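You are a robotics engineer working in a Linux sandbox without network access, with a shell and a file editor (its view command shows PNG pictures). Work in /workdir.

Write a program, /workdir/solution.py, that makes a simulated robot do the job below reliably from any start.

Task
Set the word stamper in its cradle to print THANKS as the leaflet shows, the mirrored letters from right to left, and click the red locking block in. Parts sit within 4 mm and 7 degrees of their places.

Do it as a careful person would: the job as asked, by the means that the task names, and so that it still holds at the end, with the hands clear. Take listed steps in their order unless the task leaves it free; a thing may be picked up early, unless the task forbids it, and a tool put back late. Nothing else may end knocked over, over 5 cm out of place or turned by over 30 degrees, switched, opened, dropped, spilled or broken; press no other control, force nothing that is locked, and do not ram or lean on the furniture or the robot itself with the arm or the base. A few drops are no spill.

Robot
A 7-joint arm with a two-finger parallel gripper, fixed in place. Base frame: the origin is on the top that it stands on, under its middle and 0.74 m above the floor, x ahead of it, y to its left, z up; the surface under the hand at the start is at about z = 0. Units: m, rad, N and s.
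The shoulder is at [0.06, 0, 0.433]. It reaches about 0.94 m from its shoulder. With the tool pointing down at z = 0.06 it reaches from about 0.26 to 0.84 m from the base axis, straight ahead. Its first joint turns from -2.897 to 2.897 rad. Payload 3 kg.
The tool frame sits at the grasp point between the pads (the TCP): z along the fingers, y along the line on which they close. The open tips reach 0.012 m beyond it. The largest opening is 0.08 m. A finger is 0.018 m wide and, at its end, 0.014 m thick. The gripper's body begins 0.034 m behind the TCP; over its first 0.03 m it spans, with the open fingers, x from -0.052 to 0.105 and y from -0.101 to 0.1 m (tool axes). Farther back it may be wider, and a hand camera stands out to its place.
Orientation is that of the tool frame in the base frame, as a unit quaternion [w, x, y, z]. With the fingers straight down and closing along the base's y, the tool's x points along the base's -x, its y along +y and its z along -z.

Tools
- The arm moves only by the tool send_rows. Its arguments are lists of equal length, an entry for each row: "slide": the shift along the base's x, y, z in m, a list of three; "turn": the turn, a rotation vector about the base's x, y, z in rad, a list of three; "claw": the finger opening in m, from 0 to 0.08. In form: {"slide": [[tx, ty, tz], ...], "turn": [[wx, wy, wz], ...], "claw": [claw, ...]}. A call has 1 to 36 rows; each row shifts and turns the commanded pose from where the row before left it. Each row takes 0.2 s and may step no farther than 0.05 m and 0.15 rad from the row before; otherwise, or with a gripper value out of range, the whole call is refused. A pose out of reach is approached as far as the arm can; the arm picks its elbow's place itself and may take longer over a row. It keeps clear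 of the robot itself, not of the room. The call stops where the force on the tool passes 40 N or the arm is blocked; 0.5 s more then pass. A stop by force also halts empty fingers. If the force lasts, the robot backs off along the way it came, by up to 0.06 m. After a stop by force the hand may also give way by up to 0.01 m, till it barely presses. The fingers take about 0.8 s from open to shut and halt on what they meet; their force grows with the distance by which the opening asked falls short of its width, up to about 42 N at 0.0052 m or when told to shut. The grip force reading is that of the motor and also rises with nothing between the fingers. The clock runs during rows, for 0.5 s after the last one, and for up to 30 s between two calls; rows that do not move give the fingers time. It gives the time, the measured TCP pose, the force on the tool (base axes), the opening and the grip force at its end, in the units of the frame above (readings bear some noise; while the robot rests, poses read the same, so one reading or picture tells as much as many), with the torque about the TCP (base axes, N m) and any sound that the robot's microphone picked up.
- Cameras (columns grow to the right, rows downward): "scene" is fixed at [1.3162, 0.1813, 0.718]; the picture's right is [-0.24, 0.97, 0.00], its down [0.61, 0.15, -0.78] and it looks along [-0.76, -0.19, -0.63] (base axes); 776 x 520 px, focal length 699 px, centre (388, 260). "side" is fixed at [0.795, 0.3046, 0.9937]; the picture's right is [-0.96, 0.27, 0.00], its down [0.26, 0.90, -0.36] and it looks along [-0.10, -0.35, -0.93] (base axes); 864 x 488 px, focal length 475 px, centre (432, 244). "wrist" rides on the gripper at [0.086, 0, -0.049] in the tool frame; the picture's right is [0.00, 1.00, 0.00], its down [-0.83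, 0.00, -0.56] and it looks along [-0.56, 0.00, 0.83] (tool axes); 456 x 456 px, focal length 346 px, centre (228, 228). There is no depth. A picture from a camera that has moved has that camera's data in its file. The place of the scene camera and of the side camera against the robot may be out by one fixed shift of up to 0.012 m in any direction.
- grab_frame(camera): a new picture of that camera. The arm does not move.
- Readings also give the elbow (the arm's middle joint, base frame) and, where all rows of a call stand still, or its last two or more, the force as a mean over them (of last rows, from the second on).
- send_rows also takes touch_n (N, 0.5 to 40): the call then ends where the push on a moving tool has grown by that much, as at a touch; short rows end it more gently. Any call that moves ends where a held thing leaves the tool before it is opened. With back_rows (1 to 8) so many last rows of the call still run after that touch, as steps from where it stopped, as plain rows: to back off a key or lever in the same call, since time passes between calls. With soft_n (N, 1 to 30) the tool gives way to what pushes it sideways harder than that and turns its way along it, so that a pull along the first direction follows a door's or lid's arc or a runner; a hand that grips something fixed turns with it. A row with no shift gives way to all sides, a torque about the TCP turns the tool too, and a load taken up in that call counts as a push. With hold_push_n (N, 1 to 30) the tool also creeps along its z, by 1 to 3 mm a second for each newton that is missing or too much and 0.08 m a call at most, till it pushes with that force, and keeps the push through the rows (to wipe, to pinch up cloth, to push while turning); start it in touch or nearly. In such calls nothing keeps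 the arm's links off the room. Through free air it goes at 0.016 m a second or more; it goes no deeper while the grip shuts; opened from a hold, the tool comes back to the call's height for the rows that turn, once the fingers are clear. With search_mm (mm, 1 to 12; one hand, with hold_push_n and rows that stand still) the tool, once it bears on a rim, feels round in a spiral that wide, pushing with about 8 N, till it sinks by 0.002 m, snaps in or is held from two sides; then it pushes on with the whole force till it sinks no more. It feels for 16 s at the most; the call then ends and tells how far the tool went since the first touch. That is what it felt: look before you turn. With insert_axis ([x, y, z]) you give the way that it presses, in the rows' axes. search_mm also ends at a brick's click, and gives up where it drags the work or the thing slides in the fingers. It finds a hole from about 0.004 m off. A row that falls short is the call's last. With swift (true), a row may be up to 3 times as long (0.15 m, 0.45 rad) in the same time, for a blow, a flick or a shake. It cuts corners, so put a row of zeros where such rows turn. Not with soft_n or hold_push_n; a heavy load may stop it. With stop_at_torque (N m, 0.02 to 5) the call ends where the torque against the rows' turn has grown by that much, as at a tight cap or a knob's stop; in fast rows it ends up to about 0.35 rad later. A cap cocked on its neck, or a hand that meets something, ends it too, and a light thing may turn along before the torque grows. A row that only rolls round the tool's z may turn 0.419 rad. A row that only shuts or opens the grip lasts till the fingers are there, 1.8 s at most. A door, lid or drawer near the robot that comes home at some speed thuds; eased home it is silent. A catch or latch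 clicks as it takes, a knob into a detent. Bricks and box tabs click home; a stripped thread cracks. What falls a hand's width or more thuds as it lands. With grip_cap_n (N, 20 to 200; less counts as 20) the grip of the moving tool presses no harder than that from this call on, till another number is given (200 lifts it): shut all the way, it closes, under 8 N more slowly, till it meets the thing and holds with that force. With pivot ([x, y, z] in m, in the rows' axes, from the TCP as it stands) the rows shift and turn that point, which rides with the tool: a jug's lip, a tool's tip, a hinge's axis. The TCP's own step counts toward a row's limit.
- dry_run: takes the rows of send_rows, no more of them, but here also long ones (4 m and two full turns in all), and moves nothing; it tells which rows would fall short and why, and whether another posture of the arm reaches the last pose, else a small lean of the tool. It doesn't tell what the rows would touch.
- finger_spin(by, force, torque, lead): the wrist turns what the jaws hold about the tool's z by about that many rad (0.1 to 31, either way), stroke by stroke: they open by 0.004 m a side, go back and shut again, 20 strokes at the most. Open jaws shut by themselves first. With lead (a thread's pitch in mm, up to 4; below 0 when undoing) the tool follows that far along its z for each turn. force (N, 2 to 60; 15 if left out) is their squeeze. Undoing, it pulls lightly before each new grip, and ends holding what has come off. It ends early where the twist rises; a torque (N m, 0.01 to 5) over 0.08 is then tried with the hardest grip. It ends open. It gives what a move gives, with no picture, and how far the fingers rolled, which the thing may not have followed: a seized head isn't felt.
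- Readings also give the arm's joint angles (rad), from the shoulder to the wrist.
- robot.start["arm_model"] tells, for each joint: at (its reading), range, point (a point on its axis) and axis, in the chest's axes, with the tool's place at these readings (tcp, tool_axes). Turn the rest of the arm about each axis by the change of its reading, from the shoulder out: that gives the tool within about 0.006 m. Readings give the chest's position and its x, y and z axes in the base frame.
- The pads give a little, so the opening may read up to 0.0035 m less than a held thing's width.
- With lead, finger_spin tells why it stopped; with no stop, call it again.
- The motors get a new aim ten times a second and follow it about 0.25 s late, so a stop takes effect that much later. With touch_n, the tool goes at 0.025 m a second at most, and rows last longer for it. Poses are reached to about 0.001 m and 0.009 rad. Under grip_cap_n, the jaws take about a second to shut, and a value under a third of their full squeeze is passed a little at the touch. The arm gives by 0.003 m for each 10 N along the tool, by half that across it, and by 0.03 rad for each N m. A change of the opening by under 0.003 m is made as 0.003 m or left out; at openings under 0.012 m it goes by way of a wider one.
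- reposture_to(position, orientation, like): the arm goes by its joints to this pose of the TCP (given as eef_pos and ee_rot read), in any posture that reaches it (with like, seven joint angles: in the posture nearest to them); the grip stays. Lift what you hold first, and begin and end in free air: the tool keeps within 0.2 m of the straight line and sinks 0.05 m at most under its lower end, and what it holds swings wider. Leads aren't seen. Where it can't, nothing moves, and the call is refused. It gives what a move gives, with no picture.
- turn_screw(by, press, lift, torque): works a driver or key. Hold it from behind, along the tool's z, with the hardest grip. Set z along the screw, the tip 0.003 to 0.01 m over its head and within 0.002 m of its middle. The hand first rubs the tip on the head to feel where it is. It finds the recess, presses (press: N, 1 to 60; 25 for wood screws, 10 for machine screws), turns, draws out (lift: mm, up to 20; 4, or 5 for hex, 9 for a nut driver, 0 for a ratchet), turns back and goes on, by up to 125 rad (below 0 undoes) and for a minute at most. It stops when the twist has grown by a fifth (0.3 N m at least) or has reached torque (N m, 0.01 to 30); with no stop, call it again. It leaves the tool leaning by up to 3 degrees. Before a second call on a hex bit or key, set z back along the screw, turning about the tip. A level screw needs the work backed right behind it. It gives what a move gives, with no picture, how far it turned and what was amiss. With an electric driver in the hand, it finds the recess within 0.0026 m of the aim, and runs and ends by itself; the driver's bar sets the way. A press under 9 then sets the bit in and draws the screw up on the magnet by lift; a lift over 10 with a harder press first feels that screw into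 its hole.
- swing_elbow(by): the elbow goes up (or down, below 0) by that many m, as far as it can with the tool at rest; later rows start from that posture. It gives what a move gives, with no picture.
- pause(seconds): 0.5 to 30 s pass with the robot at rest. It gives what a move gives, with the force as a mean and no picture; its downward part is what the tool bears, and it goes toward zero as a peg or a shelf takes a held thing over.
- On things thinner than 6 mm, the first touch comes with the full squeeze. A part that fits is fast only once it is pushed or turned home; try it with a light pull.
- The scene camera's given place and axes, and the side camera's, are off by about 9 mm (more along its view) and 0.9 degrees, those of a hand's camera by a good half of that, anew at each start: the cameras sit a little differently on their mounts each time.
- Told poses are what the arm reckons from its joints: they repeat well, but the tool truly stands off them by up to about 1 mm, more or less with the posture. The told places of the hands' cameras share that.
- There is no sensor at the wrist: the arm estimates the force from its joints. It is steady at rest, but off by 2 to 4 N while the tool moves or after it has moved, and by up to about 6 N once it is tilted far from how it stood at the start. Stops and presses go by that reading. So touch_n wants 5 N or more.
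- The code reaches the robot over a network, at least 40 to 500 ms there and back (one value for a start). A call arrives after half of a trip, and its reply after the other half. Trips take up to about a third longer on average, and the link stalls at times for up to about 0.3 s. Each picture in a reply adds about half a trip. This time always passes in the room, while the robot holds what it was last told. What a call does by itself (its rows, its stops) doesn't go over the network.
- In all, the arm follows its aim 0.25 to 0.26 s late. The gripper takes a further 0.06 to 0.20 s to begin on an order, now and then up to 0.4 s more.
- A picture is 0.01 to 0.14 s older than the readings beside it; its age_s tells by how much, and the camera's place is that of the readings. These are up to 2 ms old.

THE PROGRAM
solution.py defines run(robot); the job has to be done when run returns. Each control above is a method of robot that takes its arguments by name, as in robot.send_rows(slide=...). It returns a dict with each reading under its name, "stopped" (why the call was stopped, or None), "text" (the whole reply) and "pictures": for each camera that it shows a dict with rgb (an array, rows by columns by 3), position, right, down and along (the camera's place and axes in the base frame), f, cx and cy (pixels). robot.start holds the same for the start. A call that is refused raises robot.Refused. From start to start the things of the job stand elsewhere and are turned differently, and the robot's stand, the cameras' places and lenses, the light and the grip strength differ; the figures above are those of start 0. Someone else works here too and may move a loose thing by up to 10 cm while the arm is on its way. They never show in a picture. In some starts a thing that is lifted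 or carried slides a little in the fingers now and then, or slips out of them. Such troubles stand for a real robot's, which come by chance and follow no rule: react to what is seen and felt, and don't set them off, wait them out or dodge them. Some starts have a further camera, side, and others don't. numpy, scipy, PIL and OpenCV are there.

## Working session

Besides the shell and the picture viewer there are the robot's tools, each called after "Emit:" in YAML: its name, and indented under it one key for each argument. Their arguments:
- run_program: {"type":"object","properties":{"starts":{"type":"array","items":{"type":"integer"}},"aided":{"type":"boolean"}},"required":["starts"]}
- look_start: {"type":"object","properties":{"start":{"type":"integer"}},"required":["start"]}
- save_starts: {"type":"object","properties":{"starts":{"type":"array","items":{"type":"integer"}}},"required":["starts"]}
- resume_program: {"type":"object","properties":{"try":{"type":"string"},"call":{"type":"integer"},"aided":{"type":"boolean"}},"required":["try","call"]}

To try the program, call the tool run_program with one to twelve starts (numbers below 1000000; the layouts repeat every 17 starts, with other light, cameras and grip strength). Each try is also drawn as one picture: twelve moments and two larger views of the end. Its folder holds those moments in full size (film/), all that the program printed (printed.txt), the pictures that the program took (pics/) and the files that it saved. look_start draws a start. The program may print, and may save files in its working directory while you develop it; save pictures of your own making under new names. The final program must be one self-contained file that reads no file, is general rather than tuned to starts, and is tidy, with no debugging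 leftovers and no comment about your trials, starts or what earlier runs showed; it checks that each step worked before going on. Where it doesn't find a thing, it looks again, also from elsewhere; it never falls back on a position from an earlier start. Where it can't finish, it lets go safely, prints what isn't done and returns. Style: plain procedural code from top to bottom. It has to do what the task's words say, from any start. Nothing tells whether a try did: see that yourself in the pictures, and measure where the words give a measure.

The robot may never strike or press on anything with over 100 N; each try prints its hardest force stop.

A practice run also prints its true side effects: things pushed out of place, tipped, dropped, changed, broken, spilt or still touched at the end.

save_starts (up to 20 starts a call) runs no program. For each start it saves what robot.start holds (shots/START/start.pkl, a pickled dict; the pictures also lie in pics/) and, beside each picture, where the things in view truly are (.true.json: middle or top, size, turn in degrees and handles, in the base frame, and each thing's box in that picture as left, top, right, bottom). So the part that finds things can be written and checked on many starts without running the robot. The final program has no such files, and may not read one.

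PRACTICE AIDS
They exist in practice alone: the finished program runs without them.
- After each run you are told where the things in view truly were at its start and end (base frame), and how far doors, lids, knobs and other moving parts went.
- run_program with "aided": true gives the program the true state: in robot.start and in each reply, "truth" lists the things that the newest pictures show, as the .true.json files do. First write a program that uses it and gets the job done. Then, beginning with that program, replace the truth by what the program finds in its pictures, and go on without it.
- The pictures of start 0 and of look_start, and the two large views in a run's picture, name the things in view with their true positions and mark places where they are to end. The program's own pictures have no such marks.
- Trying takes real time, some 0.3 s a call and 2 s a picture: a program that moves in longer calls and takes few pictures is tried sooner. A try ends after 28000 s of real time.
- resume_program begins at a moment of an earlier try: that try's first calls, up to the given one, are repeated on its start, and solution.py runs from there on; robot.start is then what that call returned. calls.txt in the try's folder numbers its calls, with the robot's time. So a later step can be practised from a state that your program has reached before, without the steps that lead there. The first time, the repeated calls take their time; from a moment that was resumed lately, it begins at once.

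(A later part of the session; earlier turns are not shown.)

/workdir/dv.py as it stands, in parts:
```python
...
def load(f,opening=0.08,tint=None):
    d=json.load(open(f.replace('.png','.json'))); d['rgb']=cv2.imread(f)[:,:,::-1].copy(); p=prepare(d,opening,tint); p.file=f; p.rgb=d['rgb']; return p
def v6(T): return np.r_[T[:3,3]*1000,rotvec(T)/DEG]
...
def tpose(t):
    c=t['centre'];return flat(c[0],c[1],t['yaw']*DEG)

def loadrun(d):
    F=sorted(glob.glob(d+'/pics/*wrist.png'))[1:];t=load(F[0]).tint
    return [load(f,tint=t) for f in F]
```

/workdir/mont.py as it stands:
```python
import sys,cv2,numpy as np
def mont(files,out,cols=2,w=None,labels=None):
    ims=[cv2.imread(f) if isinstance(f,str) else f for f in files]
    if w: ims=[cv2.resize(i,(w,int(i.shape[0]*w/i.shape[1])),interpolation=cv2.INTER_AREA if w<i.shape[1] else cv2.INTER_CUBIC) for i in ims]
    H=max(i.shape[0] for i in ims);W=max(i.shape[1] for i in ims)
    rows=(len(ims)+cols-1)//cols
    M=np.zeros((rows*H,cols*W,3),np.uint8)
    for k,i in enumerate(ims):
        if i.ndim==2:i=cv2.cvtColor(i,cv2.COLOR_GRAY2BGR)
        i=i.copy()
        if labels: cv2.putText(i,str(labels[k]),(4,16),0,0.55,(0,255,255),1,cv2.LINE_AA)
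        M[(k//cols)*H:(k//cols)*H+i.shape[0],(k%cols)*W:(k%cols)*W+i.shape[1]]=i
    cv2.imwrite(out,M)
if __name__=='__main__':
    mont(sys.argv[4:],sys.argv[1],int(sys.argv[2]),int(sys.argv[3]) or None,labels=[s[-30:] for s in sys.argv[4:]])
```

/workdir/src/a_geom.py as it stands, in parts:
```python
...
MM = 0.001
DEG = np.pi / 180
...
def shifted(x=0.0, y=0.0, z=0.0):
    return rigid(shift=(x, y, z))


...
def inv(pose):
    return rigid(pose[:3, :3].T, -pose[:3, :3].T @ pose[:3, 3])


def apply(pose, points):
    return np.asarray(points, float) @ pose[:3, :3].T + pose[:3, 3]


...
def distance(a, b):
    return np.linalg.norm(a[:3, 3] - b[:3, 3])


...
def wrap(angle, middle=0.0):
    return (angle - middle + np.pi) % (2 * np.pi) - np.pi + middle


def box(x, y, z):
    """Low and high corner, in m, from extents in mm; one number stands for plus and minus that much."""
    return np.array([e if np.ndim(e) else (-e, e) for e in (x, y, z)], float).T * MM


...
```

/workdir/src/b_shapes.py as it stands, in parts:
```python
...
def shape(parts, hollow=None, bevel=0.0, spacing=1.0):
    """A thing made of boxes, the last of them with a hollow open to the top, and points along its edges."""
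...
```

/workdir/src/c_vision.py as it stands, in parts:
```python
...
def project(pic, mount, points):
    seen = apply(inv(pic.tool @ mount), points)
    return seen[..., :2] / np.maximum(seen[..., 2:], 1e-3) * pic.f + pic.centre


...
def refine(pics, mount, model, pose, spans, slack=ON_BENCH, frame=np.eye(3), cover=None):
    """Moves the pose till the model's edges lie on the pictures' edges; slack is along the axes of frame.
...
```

```bash
cd /workdir && cat src/c_vision.py src/d_find.py dv.py t4.py base0.py
```

```text
# ---------------------------------------------------------------- pictures and fitting

def prepare(shot, opening, tint):
    """A hand camera picture with the tool's pose, and its colours measured against the green of the bench (tint)."""
    axes = Rotation.from_matrix(np.stack([shot["right"], shot["down"], shot["along"]], 1)).as_matrix()
    rgb = shot["rgb"].astype(np.float32)
    lab = cv2.cvtColor(rgb / 255, cv2.COLOR_RGB2Lab) * np.float32([1, 1.5, 1.5])
    red, green, blue = cv2.split(np.log(cv2.GaussianBlur(rgb, (0, 0), 0.8) + 8))
    if tint is None:
        greenest = red - green < np.percentile(red - green, 40)
        tint = np.median((red - green)[greenest]), np.median((blue - green)[greenest])
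    return SimpleNamespace(tool=rigid(axes, shot["position"]) @ inv(CAMERA), opening=opening, f=shot["f"],
                           centre=np.array([shot["cx"], shot["cy"]]) - 0.5, size=np.array(rgb.shape[1::-1]),
                           lab=cv2.GaussianBlur(lab, (0, 0), 0.6), grey=rgb.mean(2), tint=tint,
                           redness=red - green - tint[0], yellowness=green - blue + tint[1])


def project(pic, mount, points):
    seen = apply(inv(pic.tool @ mount), points)
    return seen[..., :2] / np.maximum(seen[..., 2:], 1e-3) * pic.f + pic.centre


def on_plane(pic, mount, pixels, height):
    eye = pic.tool @ mount
    rays = np.insert((np.asarray(pixels, float) - pic.centre) / pic.f, 2, 1, axis=-1) @ eye[:3, :3].T
    return eye[:3, 3] + rays * (height - eye[2, 3]) / np.minimum(rays[..., 2:], -1e-3)


def sample(image, pixels, outside=0.0):
    grid = np.clip(pixels, -1e4, 1e4).astype(np.float32)
    return cv2.remap(image, grid, None, cv2.INTER_LINEAR, borderValue=(outside,) * 3)


def edge_terms(pic, mount, model, pose, span, cover=None):
    """Looks for the model's edges within span pixels of where the pose puts them.

    Gives the offsets in pixels, their weights, and their derivatives by a twist of the thing and of the camera.
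    """
    in_camera = inv(pic.tool @ mount) @ pose
    eye = inv(in_camera)[:3, 3]
    sight = eye - model.points
    facing = np.einsum("nki,ni->nk", model.faces, sight) > 0
    outline = facing[:, 0] != facing[:, 1]
    corner = model.faces.sum(1)
    sideways = np.cross(sight, model.tangents)
    sideways *= np.sign((sideways * corner).sum(1))[:, None] / np.linalg.norm(sideways, axis=1)[:, None]
    points = model.points + model.bevel * (np.where(outline[:, None], sideways, corner / np.sqrt(2)) - corner)
    seen = apply(in_camera, points)
    depth = np.maximum(seen[:, 2:], 1e-3)
    pixels = seen[:, :2] / depth * pic.f + pic.centre
    blockers = [solids(inv(pose) @ pic.tool, fingers(pic.opening)), solids(np.eye(4), model.walls)]
    keep = (pixels > 3).all(1) & (pixels < pic.size - 4).all(1) & (outline | (span <= 4))
    keep[keep] = ~hidden(model.points[keep], eye, joined(blockers))
    if cover is not None:
        keep[keep] = ~hidden(apply(pose, model.points[keep]), apply(pose, eye), cover)
    if keep.sum() < 10:
        return np.zeros(0), np.zeros(0), np.zeros((0, 6)), np.zeros((0, 6))
    points, seen, depth, pixels = points[keep], seen[keep], depth[keep], pixels[keep]
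    plane = np.cross(seen, model.tangents[keep] @ in_camera[:3, :3].T)
    plane /= np.linalg.norm(plane[:, :2], axis=1)[:, None]
    normal = plane[:, :2]
    steps = np.arange(-span - 1, span + 1.01, 0.25)
    line = pixels[:, None] + steps[:, None] * normal[:, None]
    profile = sum(sample(pic.lab, np.clip(line + k * (normal[:, ::-1] * [1, -1])[:, None], 0, pic.size - 1))
                  for k in (-1.5, -0.5, 0.5, 1.5)) / 4
    strength = np.linalg.norm(profile[:, 6:] - profile[:, :-6], axis=2)
    steps = steps[3:-3]
    peak = (strength[:, 1:-1] >= strength[:, :-2]) & (strength[:, 1:-1] >= strength[:, 2:])
    merit = peak * strength[:, 1:-1] * np.exp(-0.5 * (steps[1:-1] / span) ** 2)
    best, rows = merit.argmax(1) + 1, np.arange(len(points))
    before, top, after = (strength[rows, best + k] for k in (-1, 0, 1))
    offset = steps[best] + 0.25 * np.clip(0.5 * (before - after) / np.minimum(before - 2 * top + after, -1e-6), -1, 1)
    weight = np.clip((top - 2) / 6, 0, 1) * peak.any(1)
    pull = plane * pic.f / depth
    own = pull @ in_camera[:3, :3]
    return offset, weight, np.hstack([own, np.cross(points, own)]), -np.hstack([pull, np.cross(seen, pull)])


def robust_step(offset, weight, jacobian, span, slack, drift):
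    """The step that best explains the offsets, with the sum of all steps held near zero within slack."""
    step = np.zeros(len(slack))
    for scale in (1.0, 0.5, 0.25, 0.25):
        trust = weight / (1 + ((offset - jacobian @ step) / max(0.4, span * scale)) ** 2) / (3 + span ** 2 / 2)
        normal = jacobian.T @ (trust[:, None] * jacobian) + np.diag(slack ** -2.0)
        step = np.linalg.solve(normal, jacobian.T @ (trust * offset) - drift / slack ** 2)
    return step


def agreement(offset, weight):
    return float(np.mean((np.abs(offset) < 1.2) * np.minimum(1, 2 * weight))) if len(offset) else 0.0


ON_BENCH = np.array([20 * MM, 20 * MM, 0.3 * MM, 0.001, 0.001, 0.3])


def refine(pics, mount, model, pose, spans, slack=ON_BENCH, frame=np.eye(3), cover=None):
    """Moves the pose till the model's edges lie on the pictures' edges; slack is along the axes of frame.

    Gives the pose and the share of the edges that are found in place.
    """
    drift = np.zeros(6)
    for span in spans:
        terms = [edge_terms(pic, mount, model, pose, span, cover) for pic in pics]
        offset, weight, jacobian, _ = joined(terms)
        basis = np.kron(np.eye(2), pose[:3, :3].T @ frame)
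        step = robust_step(offset, weight, jacobian @ basis, span, slack, drift)
        drift += step
        twist = basis @ step
        pose = pose @ rigid(twist[3:], twist[:3])
    return pose, agreement(offset - jacobian @ twist, weight)


def silhouette(pic, mount, pose, parts, grow=0.0):
    mask = np.zeros(pic.grey.shape, np.uint8)
    for part in parts:
        pixels = project(pic, mount, apply(pose, corners(part + [[-grow], [grow]])))
        cv2.fillConvexPoly(mask, cv2.convexHull(np.int32(np.clip(pixels, -2e4, 2e4) * 16)), 1, shift=4)
    return mask > 0


def overlap(pic, mount, model, pose, evidence, reach):
    """Slides a thing over the bench by up to reach pixels till its silhouette covers the most evidence."""
    mask = silhouette(pic, mount, pose, model.parts)
    left, top, width, height = cv2.boundingRect(np.uint8(mask))
    if width == 0:
        return 0.0, pose
    field = np.pad(evidence, reach)[top:top + height + 2 * reach, left:left + width + 2 * reach]
    score = cv2.matchTemplate(field, np.float32(mask[top:top + height, left:left + width]), cv2.TM_CCORR)
    _, best, _, place = cv2.minMaxLoc(score)
    middle = apply(pose, model.parts[-1].mean(0))
    moved = on_plane(pic, mount, project(pic, mount, middle) + place - reach, middle[2])
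    return best, shifted(*(moved - middle)) @ pose


def blobs(mask, least, most=np.inf):
    """The connected patches of a mask whose size lies between these numbers of pixels, largest first."""
    count, labels, stats, _ = cv2.connectedComponentsWithStats(np.uint8(mask), connectivity=4)
    sizes = stats[:, cv2.CC_STAT_AREA]
    return [labels == k for k in np.argsort(-sizes) if k and least <= sizes[k] <= most]


def pixels_of(mask):
    return np.argwhere(mask)[:, ::-1].astype(float)


def footprint(pic, mount, mask, height):
    """Pose, length and width of the least rectangle round a patch that lies at this height."""
    ground = on_plane(pic, mount, cv2.convexHull(np.int32(pixels_of(mask)))[:, 0], height)
    (x, y), (a, b), turn = cv2.minAreaRect(np.float32(ground[:, :2]))
    return flat(x, y, (turn + 90 * (b > a)) * DEG), max(a, b), min(a, b)


def things_mask(pic):
    return cv2.morphologyEx(np.uint8(pic.redness > 0.2), cv2.MORPH_OPEN, np.ones((3, 3), np.uint8)) > 0


def evidence_for(pic, mask):
    return np.float32(mask) - np.float32(pic.redness < 0.2)


# ---------------------------------------------------------------- finding the things

LOOSE = np.array([15 * MM] * 3 + [0.03, 0.03, 0.1])


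def find_cradle(pic, mount):
    brown = (pic.redness > 0.34) & (pic.yellowness < 0.35)
    for patch in blobs(cv2.morphologyEx(np.uint8(brown), cv2.MORPH_CLOSE, np.ones((5, 5), np.uint8)), 600):
        guess, length, width = footprint(pic, mount, patch, 0.012)
        if 0.14 < length < 0.2 and 0.06 < width < 0.1:
            pose, found = refine([pic], mount, CRADLE, guess, (6, 4, 3, 2, 2), LOOSE)
            if found > 0.6:
                return flat(*pose[:2, 3], heading(pose))
    return None


def sight_cradle(pic, mount, guess):
    """The cradle's pose in the frame of a camera whose place is only roughly known."""
    _, pose = overlap(pic, mount, CRADLE, guess, evidence_for(pic, pic.redness > 0.34), 50)
    pose, found = refine([pic], mount, CRADLE, pose, (12, 8, 6, 4, 3, 2, 2, 2), LOOSE)
    return inv(pic.tool @ mount) @ pose if found > 0.65 else None


def calibrate(sightings, cradle):
    """The camera's place on the hand and the cradle's pose that best explain all (tool, cradle in camera) pairs.

    Also gives the misfit in m.
    """
    marks = corners(box(70, 28, (12, 30)))
    slack = np.array([8 * MM] * 3 + [0.012] * 3 + [20 * MM, 20 * MM, 1 * MM, 0.004, 0.004, 0.1])

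    def unpack(x):
        return CAMERA @ rigid(x[3:6], x[:3]), cradle @ rigid(x[9:], x[6:9])

    def misfit(x):
        mount, pose = unpack(x)
        errors = []
        for tool, seen in sightings:
            told, shown = apply(inv(tool @ mount) @ pose, marks), apply(seen, marks)
            errors.append((told[:, :2] / told[:, 2:] - shown[:, :2] / shown[:, 2:]).ravel() / 0.004)
        return np.concatenate(errors + [x / slack])

    fit = least_squares(misfit, np.zeros(12), x_scale=slack, loss="soft_l1")
    return *unpack(fit.x), np.sqrt(np.mean(fit.fun[:-12] ** 2)) * 0.004 * 0.2
import glob,json,pickle,sys,time
for _f in sorted(glob.glob('/workdir/src/[a-e]_*.py')): exec(compile(open(_f).read(),_f,'exec'))
from mont import mont
np.set_printoptions(precision=2,suppress=True,linewidth=170)
def load(f,opening=0.08,tint=None):
    d=json.load(open(f.replace('.png','.json'))); d['rgb']=cv2.imread(f)[:,:,::-1].copy(); p=prepare(d,opening,tint); p.file=f; p.rgb=d['rgb']; return p
def v6(T): return np.r_[T[:3,3]*1000,rotvec(T)/DEG]
def draw(pic,mount,items,z=2,cover=None):
    im=cv2.resize(np.uint8(pic.rgb[:,:,::-1]),None,fx=z,fy=z,interpolation=cv2.INTER_CUBIC)
    for model,pose in items:
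        eye=(pic.tool@mount)[:3,3];P=apply(pose,model.points)[::2]
        ok=~hidden(P,eye,solids(pose,model.walls))
        for u in project(pic,mount,P[ok]):
            if np.abs(u).max()<2000: cv2.circle(im,tuple((((u+.5)*z-.5)*16).astype(int)),10,(255,0,255),-1,cv2.LINE_AA,4)
    return im
def tpose(t):
    c=t['centre'];return flat(c[0],c[1],t['yaw']*DEG)

def loadrun(d):
    F=sorted(glob.glob(d+'/pics/*wrist.png'))[1:];t=load(F[0]).tint
    return [load(f,tint=t) for f in F]
from dv import *
rect={}
D={'L':[],'K':[]}
for s in (2,8,13):
    d=f'runs/006_start{s}';P=loadrun(d);m,c=pickle.load(open(d+'/cal.pkl','rb'));L=json.load(open(d+'/log.json'))
    for n,t in L['truth'].items():
        if 'block' not in n: continue
        lock='lock' in n
        o=tpose(t)@(rigid((0,np.pi/2,0),(0,0,.008)) if lock else shifted(z=.013))
        pics=[p for p in P if (lambda u,e:(abs(u-228)<[190,150]).all() and e<0.23)(project(p,m,o[:3,3]),distance(p.tool@m,o))]
        for p in pics:
            M=LOCK if lock else LETTER
            oo,q=refine([p],m,M,o,(6,4,3,2,2))
            D['K' if lock else 'L'].append((p,m,oo))
            eye=(p.tool@m)[:3,3]-oo[:3,3];ang=np.degrees(np.arccos(eye[2]/np.linalg.norm(eye)))
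            if lock: print(n,v6(inv(o)@oo),round(q,2),round(ang))
            elif ang<9 and distance(p.tool@m,o)<0.19:
                g=np.stack(np.meshgrid(np.linspace(-12,12,241),np.linspace(14,-14,281)),-1)*MM
                X=np.concatenate([g,np.full(g.shape[:2]+(1,),0.014)],-1)
                rect.setdefault(n,[]).append(cv2.remap(p.rgb,project(p,m,apply(oo,X)).astype('f4'),None,cv2.INTER_CUBIC)[...,::-1])
for key,dims0 in (('L',[10,12,26]),('K',[8,12,11.5*2])):
  for bev in (0.4,0.8,1.2):
    dims=np.array(dims0,float)
    for it in range(4):
        N=np.zeros((3,3));b=np.zeros(3);res=[]
        def mk(d):
            return shape([box(d[0],d[1],(-13,d[2]-13))],bevel=bev,spacing=.7) if key=='L' else shape([box((8-2*d[0],8),d[1],d[2]/2)],bevel=bev,spacing=.7)
        M=mk(dims)
        for p,m,o in D[key]:
            o,q=refine([p],m,M,o,(2,2))
            if q<.7: continue
            off,w,J,_=edge_terms(p,m,M,o,2)
            own=J[:,:3];pts=np.cross(own,J[:,3:])/ (own**2).sum(1)[:,None]
            # recover the points by matching moment
            mom=np.cross(M.points[None],own[:,None]);idx=np.argmin(np.linalg.norm(mom-J[:,None,3:],axis=2)+1e3*np.abs(np.einsum('mi,ni->nm',M.tangents,own))*1e-3,1)
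            f=M.faces[idx].sum(1)
            A=own*f*MM
            if key=='L':A[:,2]=own[:,2]*(f[:,2]>0)*MM
            else:A[:,2]/=2;A[:,0]=-2*own[:,0]*(f[:,0]<0)*MM
            R=o[:3,:3];B=np.c_[own@R.T[:,:2],J[:,3:]@R.T[:,2]]
            ww=np.sqrt(w/(1+(off/.5)**2))[:,None];A=A*ww;B=B*ww;y=off*ww[:,0]
            A=A-B@np.linalg.lstsq(B,A,rcond=None)[0];N+=A.T@A;b+=A.T@y;res.append(np.median(abs(off)))
        dims+=np.linalg.solve(N,b)
    print(key,bev,dims,np.mean(res).round(3),len(res))
print({k:len(v) for k,v in rect.items()})
pickle.dump(rect,open('rect.pkl','wb'))
mont([np.mean(v,0).astype('u1') for k,v in sorted(rect.items())],'v/a.png',5,340)
import json
DOWN = rigid((0, np.pi, 0))
CAMERA = rigid(np.array([[0, -0.8265, -0.5629], [1, 0, 0], [0, -0.5629, 0.8265]]), (0.086, 0, -0.049))
CAMERA = rigid(Rotation.from_matrix(CAMERA[:3,:3]).as_matrix(), CAMERA[:3,3])
def tool_pose(r):
    return rigid(Rotation.from_quat(np.roll(r['ee_rot'], -1)).as_matrix(), r['eef_pos'])
def polar(pose):
    x,y,z = pose[:3,3]-[0.06,0,0]
    az=np.arctan2(y,x)
    L=flat(0,0,-az)@pose@inv(DOWN)
    ax=np.cross(UP,L[:3,2]); s=np.linalg.norm(ax)
    tilt=ax/max(s,1e-9)*np.arctan2(s,L[2,2])
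    return np.array([az,np.hypot(x,y),z,tilt[0],tilt[1],wrap(heading(rigid(-tilt)@L),0.785)])
def unpolar(q):
    return flat(0.06,0,q[0])@rigid((q[3],q[4],0),(q[1],0,q[2]))@flat(0,0,q[5])@DOWN
def go(st,goal,claw=0.08):
    a,b=polar(st.aim),polar(goal)
    n=int(max(1,np.ceil(distance(st.aim,goal)/0.03),np.ceil(np.linalg.norm((a-b)[[0,3,4,5]])/0.1)))
    P=[st.aim]+[unpolar(a+(b-a)*t) for t in np.linspace(0,1,n+1)[1:]]
    sl=[list(q[:3,3]-p[:3,3]) for p,q in zip(P,P[1:])];tu=[list(rotvec(q@inv(p))) for p,q in zip(P,P[1:])]
    for i in range(0,n,36):
        r=st.robot.send_rows(slide=sl[i:i+36],turn=tu[i:i+36],claw=[claw]*len(sl[i:i+36]))
    m=tool_pose(r); st.aim=goal
    if r['stopped'] or distance(m,goal)>0.002 or angle_between(m,goal)>0.02:
        st.aim=m; print('short',r['stopped'],distance(m,goal),angle_between(m,goal),np.round(b,2),r['text'][:200])
def view(p,dist,phi,off):
    az=np.arctan2(p[1],p[0]-0.06)
    R=flat(0,0,az+phi)@rigid((0,0.598-off,0))@DOWN
    C=R@CAMERA
    R[:3,3]=np.array(p)-C[:3,2]*dist-C[:3,3]
    return R
```

```bash
cd /workdir && sed -i "s/lock='lock' in n/lock='locking' in n/" t4.py && time python t4.py
```

```text
locking block [ 0.06 -1.15  0.13  0.34  0.   -0.  ] 0.95 33
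locking block [-0.    0.38 -0.44  0.35 -0.    0.  ] 0.92 23
locking block [ 0.03 -0.66 -0.27  0.19 -0.    0.  ] 0.98 30
L 0.4 [10.1  12.09 25.44] 0.234 63
L 0.8 [10.15 12.16 25.61] 0.226 62
L 1.2 [10.22 12.23 25.75] 0.22 62
K 0.4 [ 7.15 12.11 23.31] 0.164 3
K 0.8 [ 7.19 12.2  23.45] 0.187 3
K 1.2 [ 7.31 12.25 23.52] 0.238 3
{'letter k block': 3, 'letter n block': 1, 'letter t block': 1, 'letter s block': 1}
real	0m10.054s
user	0m10.025s
sys	0m0.259s
```

View /workdir/v/a.png

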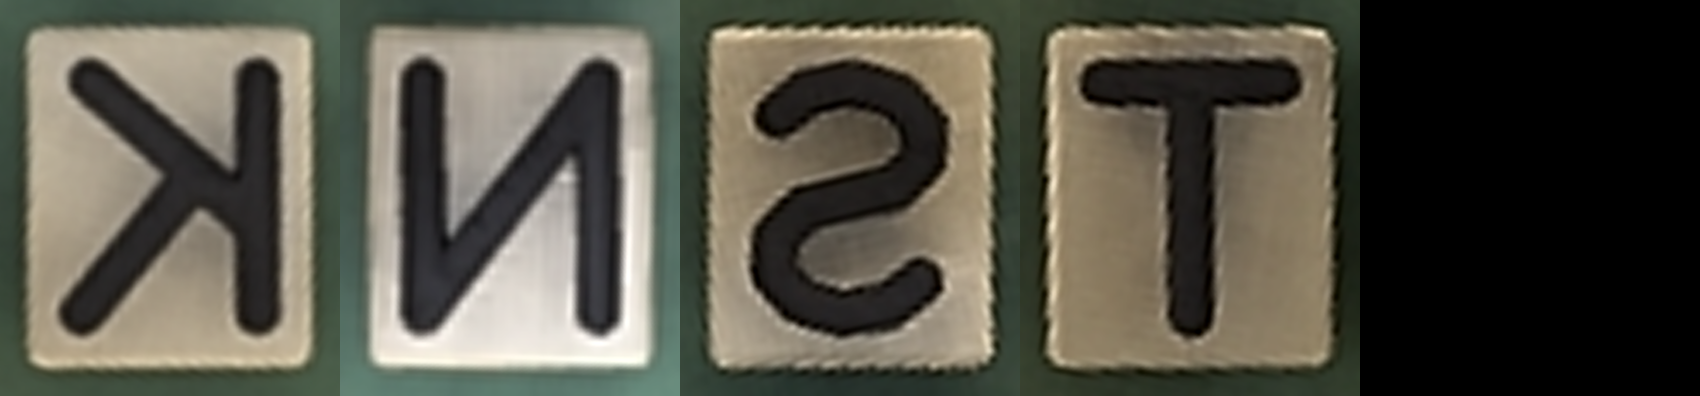

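View /workdir/start0/pics/000_scene.png

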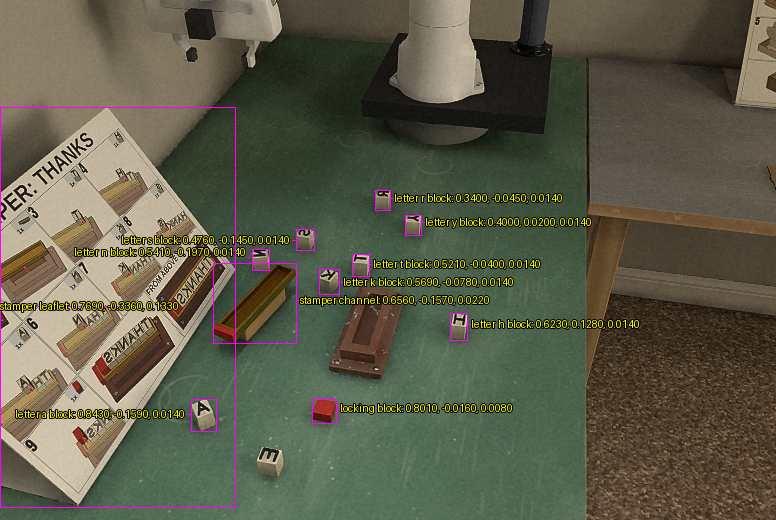

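```bash
cd /workdir && cat > t5.py <<'E'
from dv import *
LETTER = shape([box(10.1, 12.1, 12.8)], bevel=0.8, spacing=0.7)
rect={}
for s in (2,8,13):
    d=f'runs/006_start{s}';P=loadrun(d);m,c=pickle.load(open(d+'/cal.pkl','rb'));L=json.load(open(d+'/log.json'))
    for n,t in L['truth'].items():
        if 'letter' not in n: continue
        o=tpose(t)@shifted(z=.0128)
        for p in P:
            u=project(p,m,o[:3,3]);e=distance(p.tool@m,o)
            if not((abs(u-228)<[200,170]).all() and e<0.45): continue
            oo,q=refine([p],m,LETTER,o,(6,4,3,2,2) if e<.25 else (3,2,2))
            eye=(p.tool@m)[:3,3]-oo[:3,3];ang=np.degrees(np.arccos(eye[2]/np.linalg.norm(eye)))
            g=np.stack(np.meshgrid(np.linspace(-12,12,241),np.linspace(14,-14,281)),-1)*MM
            X=np.concatenate([g,np.full(g.shape[:2]+(1,),0.014)],-1)
            if q>.6: rect.setdefault(n,[]).append((e*(1+ang/30),e,ang,q,cv2.remap(p.rgb,project(p,m,apply(oo,X)).astype('f4'),None,cv2.INTER_CUBIC)[...,::-1]))
for k,v in rect.items(): v.sort(key=lambda a:a[0]); print(k,len(v),np.round(v[0][1:4],2))
pickle.dump(rect,open('rect.pkl','wb'))
mont([np.ascontiguousarray(v[0][-1]) for k,v in sorted(rect.items())],'v/a.png',5,340)
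E
python t5.py
```

```text
letter t block 12 [0.18 1.62 1.  ]
letter h block 20 [ 0.18 20.39  0.9 ]
letter a block 11 [ 0.17 33.7   0.99]
letter n block 9 [0.18 1.17 1.  ]
letter k block 19 [0.17 3.04 0.99]
letter s block 22 [0.18 1.76 1.  ]
letter y block 11 [ 0.18 17.14  0.87]
letter r block 11 [ 0.18 33.23  0.94]
letter e block 10 [ 0.17 49.82  0.89]
```

View /workdir/v/a.png

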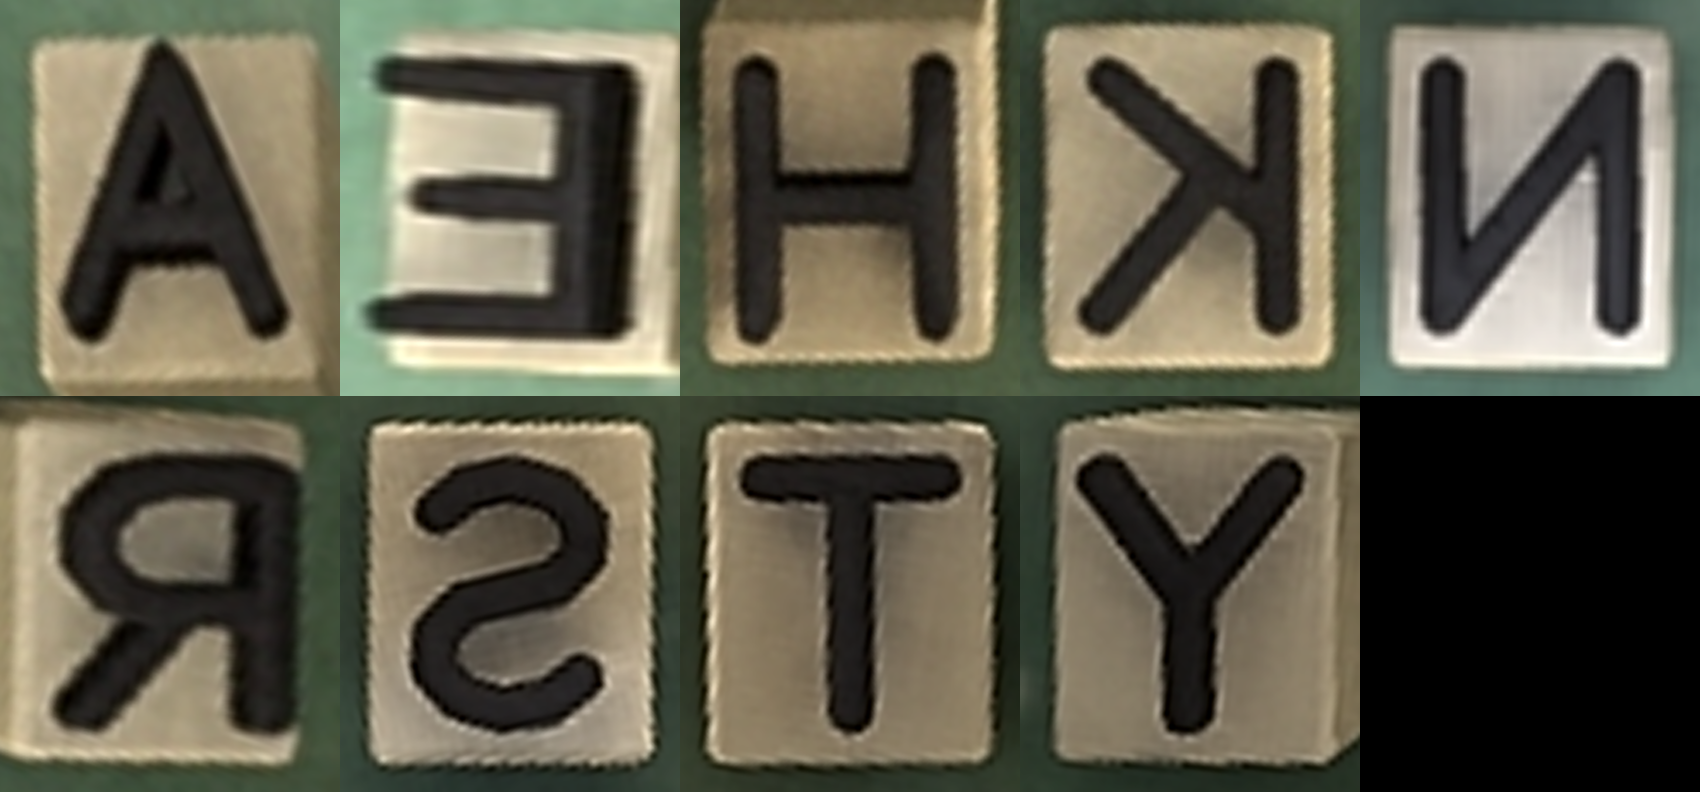

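```bash
cd /workdir && python - <<'E'
import pickle,numpy as np,cv2,json,glob
r=pickle.load(open('rect.pkl','rb'))
for k in 'snk':
    im=r[f'letter {k} block'][0][-1].mean(2)[30:-30,30:-30].astype('f4')
    b=(im<(np.percentile(im,10)+np.percentile(im,80))/2).astype('f4')
    f=np.ascontiguousarray(b[::-1,::-1])
    s=cv2.matchTemplate(np.pad(b,12),f,cv2.TM_SQDIFF);print(k,s.min()/b.sum())
s=pickle.load(open('shots/0/start.pkl','rb'));print(s.keys());print(json.dumps(s['arm_model']))
print(s['text'][:900])
E
grep -h -i -m3 "short" runs/00[5-8]*/printed.txt | cut -c1-420 | head -8; cat collect.py | head -60
```

```text
s 0.13741367
n 0.052966584
k 0.89689785
dict_keys(['stopped', 'text', 'time', 'eef_pos', 'ee_rot', 'wrist_force', 'ft_torque', 'opening', 'grasp_force', 'joint angles', 'elbow', 'chest position', 'chest axes', 'pictures', 'arm_model'])
{"at": [-0.71663, -0.06353, -0.0007, 2.60106, -0.00017, 0.60249, -0.7189], "range": [[-2.86234, 2.86234], [-1.72788, 1.72788], [-2.86234, 2.86234], [0.10472, 3.03687], [-2.86234, 2.86234], [-0.57596, 3.12414], [-3.64774, 2.07694]], "point": [[0.06, 0.0, 0.0], [0.06, 0.0, 0.0], [0.0449, 0.0132, 0.3154], [0.1069, -0.0409, 0.3206], [0.3224, -0.229, 0.0514], [0.3224, -0.229, 0.0514], [0.3889, -0.2869, -0.0554]], "axis": [[0.0, 0.0, 1.0], [0.6569, 0.754, 0.0], [-0.0479, 0.0417, 0.998], [0.6574, 0.7535, 0.0], [0.428, -0.3734, -0.8231], [0.6573, 0.7536, -0.0001], [0.0011, -0.0011, -1.0]], "slides": [false, false, false, false, false, false, false], "tcp": [0.389, -0.287, -0.1554], "tool_axes": [[-1.0, -0.0016, -0.0011], [-0.0016, 1.0, -0.0011], [0.0011, -0.0011, -1.0]]}
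time: 0.0
eef_pos: [0.3891, -0.2871, 0.2776]
ee_rot: [0.001, -0.001, 1.0, -0.001]
wrist_force: [0.0, 0.0, 0.0]
ft_torque: [0.0, 0.0, 0.0]
opening: 0.08
grasp_force: 0.0
joint angles: [-0.717, -0.063, 0.0, 2.601, 0.0, 0.602, -0.719]
elbow: [0.1069, -0.0411, 0.7539]
chest position: [0.0, -0.0001, 0.433]
chest axes: [[1.0, 0.0, 0.0], [0.0, 1.0, 0.0], [0.0, 0.0, 1.0]]
{'stopped': None, 'text': 'would fall short: row 1 (row 1: the arm is stretched; short by 0.049 m and 0.0 rad; no clear posture reaches the last pose from here)', 'would fall short': 'row 1 (row 1: the arm is stretched; short by 0.049 m and 0.0 rad; no clear posture reaches the last pose from here)', 'truth': [{'name': 'stamper channel', 'centre': [0.772, 0.176, 0.022], 'size': [0.154, 0.033, 0.044], 'yaw': 178.0, 't
short None 0.002152996046647888 0.003752706528690691 [-0.13  0.8   0.15 -0.   -0.3  -0.  ] time: 44.5
short None 0.0023218607887853624 0.0048603577710011475 [ 0.79  0.71  0.15 -0.   -0.   -0.  ] time: 31.3
short None 0.0021922525174260057 0.004403006977089876 [ 0.71  0.76  0.15  0.   -0.3  -0.  ] time: 36.6
short None 0.00217292081392155 0.005164488148765561 [ 0.58  0.26  0.15 -0.    0.    3.14] time: 59.4
short None 0.002061122824346155 0.005233079476202953 [-0.05  0.74  0.15 -0.   -0.3  -0.  ] time: 98.5
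short None 0.00211123652787625 0.006391696409438965 [ 0.9   0.47  0.15 -0.    0.6  -0.  ] ef_pos: [0.3523, 0.368, 0.1521]
import json
DOWN = rigid((0, np.pi, 0))
CAMERA = rigid(np.array([[0, -0.8265, -0.5629], [1, 0, 0], [0, -0.5629, 0.8265]]), (0.086, 0, -0.049))
CAMERA = rigid(Rotation.from_matrix(CAMERA[:3,:3]).as_matrix(), CAMERA[:3,3])
def tool_pose(r):
    return rigid(Rotation.from_quat(np.roll(r['ee_rot'], -1)).as_matrix(), r['eef_pos'])
def polar(pose):
    x,y,z = pose[:3,3]-[0.06,0,0]
    az=np.arctan2(y,x)
    L=flat(0,0,-az)@pose@inv(DOWN)
    ax=np.cross(UP,L[:3,2]); s=np.linalg.norm(ax)
    tilt=ax/max(s,1e-9)*np.arctan2(s,L[2,2])
    return np.array([az,np.hypot(x,y),z,tilt[0],tilt[1],wrap(heading(rigid(-tilt)@L),0.785)])
def unpolar(q):
    return flat(0.06,0,q[0])@rigid((q[3],q[4],0),(q[1],0,q[2]))@flat(0,0,q[5])@DOWN
def go(st,goal,claw=0.08):
    a,b=polar(st.aim),polar(goal)
    n=int(max(1,np.ceil(distance(st.aim,goal)/0.03),np.ceil(np.linalg.norm((a-b)[[0,3,4,5]])/0.1)))
    P=[st.aim]+[unpolar(a+(b-a)*t) for t in np.linspace(0,1,n+1)[1:]]
    sl=[list(q[:3,3]-p[:3,3]) for p,q in zip(P,P[1:])];tu=[list(rotvec(q@inv(p))) for p,q in zip(P,P[1:])]
    for i in range(0,n,36):
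        r=st.robot.send_rows(slide=sl[i:i+36],turn=tu[i:i+36],claw=[claw]*len(sl[i:i+36]))
    m=tool_pose(r); st.aim=goal
    if r['stopped'] or distance(m,goal)>0.002 or angle_between(m,goal)>0.02:
        st.aim=m; print('short',r['stopped'],distance(m,goal),angle_between(m,goal),np.round(b,2),r['text'][:200])
def view(p,dist,phi,off):
    az=np.arctan2(p[1],p[0]-0.06)
    R=flat(0,0,az+phi)@rigid((0,0.598-off,0))@DOWN
    C=R@CAMERA
    R[:3,3]=np.array(p)-C[:3,2]*dist-C[:3,3]
    return R
def run(robot):
    st=SimpleNamespace(robot=robot,aim=tool_pose(robot.start))
    T={t['name']:t for t in robot.start['truth']}
    log=[]
    def snap(tag):
        f=robot.grab_frame(camera='wrist'); log.append(tag)
        for t in f.get('truth',[]): T[t['name']]=t
    sc=robot.start['pictures']['scene']; aim=sc['position']-sc['along']*sc['position'][2]/sc['along'][2]
    az=np.arctan2(aim[1],aim[0]-0.06); print('aim',aim,np.degrees(az))
    u=st.aim.copy();u[2,3]=0.42;go(st,u)
    def at(r,da=0): return [0.06+r*np.cos(az+da),r*np.sin(az+da),0]
    go(st,view(at(0.52),0.6,0,0.15));snap('wide')
    cr=T.get('stamper cradle')
    if cr: az=np.arctan2(cr['centre'][1],cr['centre'][0]-0.06)
    print('az',np.degrees(az))
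    go(st,view(at(0.40),0.42,0,0.1));snap('near')
    go(st,view(at(0.70),0.42,0,0.25));snap('far')
    cr=T.get('stamper cradle')
    if cr:
        c=np.array(cr['centre'])
        for d,phi,off in [(0.2,0,0.0),(0.19,0,0.6),(0.19,np.pi/2,0.6),(0.19,np.pi,0.6),(0.2,np.pi,0.1),(0.19,np.pi/2,0.3)]:
            go(st,view(c,d,phi,off));snap('cal')
    for n in sorted(T):
        if 'block' in n or 'channel' in n:
            c=np.array(T[n]['centre']);r=np.hypot(c[0]-0.06,c[1])
            if r>0.86: continue
            L=T.get('stamper leaflet')
            u=st.aim.copy();u[2,3]=max(u[2,3],0.15);go(st,u)
            if n.split()[1] in 'thanks' and len(n.split()[1])==1 and (int(c[0]*1000)%2) and r>0.36 and r<0.7: g=view(c+[0,0,0.013],0.16,0,0.0)
```

```bash
cd /workdir && python - <<'E'
from dv import *
ims=[]
for s in (2,8,13):
    P=loadrun(f'runs/006_start{s}')
    ims+=[np.ascontiguousarray(P[0].rgb[:,:,::-1])]
r=pickle.load(open('rect.pkl','rb'))
im=r['letter s block'][0][-1].mean(2)
ims.append(cv2.resize(np.uint8(np.dstack([im,im[::-1,::-1],im[::-1,::-1]]))[20:-20],(456,456)))
mont(ims,'v/a.png',2,620)
for s in list(range(15))+[16]:
    T={}
    for f in glob.glob(f'shots/{s}/pics/*.true.json'):
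        d=json.load(open(f)); d=d if isinstance(d,list) else d.get('things',d)
        for t in d: T[t['name']]=t
    L=T.get('stamper leaflet');C=T.get('stamper cradle');st=pickle.load(open(f'shots/{s}/start.pkl','rb'))
    print(s,st['chest position'],st['eef_pos'], L and C and v6(inv(tpose(C))@tpose(L))[[0,1,5]], C and np.degrees(wrap(C['yaw']*DEG-np.pi-np.arctan2(C['centre'][1],C['centre'][0]-.06))).round())
E
```

```text
0 [0.0, -0.0001, 0.433] [0.3891, -0.2871, 0.2776] None None
1 [-0.0, 0.0, 0.4329] [0.4756, -0.0957, 0.2811] None None
2 [0.0001, -0.0001, 0.433] [0.4588, 0.3205, 0.3162] [ 20.51 292.04   2.  ] 0.0
3 [0.0001, -0.0001, 0.4331] [0.4508, -0.1792, 0.345] [-36. 339. -10.] -6.0
4 [0.0001, 0.0002, 0.4332] [0.4171, -0.1652, 0.2853] [ -6. 325.  -2.] 4.0
5 [0.0001, -0.0, 0.4327] [0.4715, 0.1141, 0.2841] [109.6  325.98   7.  ] 5.0
6 [-0.0001, 0.0001, 0.4331] [0.4456, 0.1305, 0.3279] None 9.0
7 [-0.0002, -0.0002, 0.4329] [0.3815, -0.2749, 0.2949] None 14.0
8 [0.0001, -0.0002, 0.4327] [0.465, -0.1376, 0.3151] [ 20. 302.  -8.] 10.0
9 [-0.0001, -0.0, 0.4331] [0.3979, -0.2424, 0.3141] None None
10 [-0.0001, -0.0002, 0.4329] [0.4314, 0.1535, 0.3375] [-19.09 303.35  -3.  ] 10.0
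11 [-0.0002, -0.0, 0.433] [0.434, -0.2168, 0.2972] [-60. 288.  -6.] 11.0
12 [-0.0001, 0.0001, 0.4329] [0.4688, -0.0702, 0.3277] [ 27. 319.  11.] 4.0
13 [-0.0, -0.0001, 0.4331] [0.5392, 0.0192, 0.2883] None 4.0
14 [0.0003, 0.0, 0.4328] [0.2907, -0.4042, 0.3348] [ 81.32 297.69  10.  ] -1.0
16 [0.0, -0.0001, 0.4331] [-0.0114, 0.3753, 0.2603] None 14.0
```

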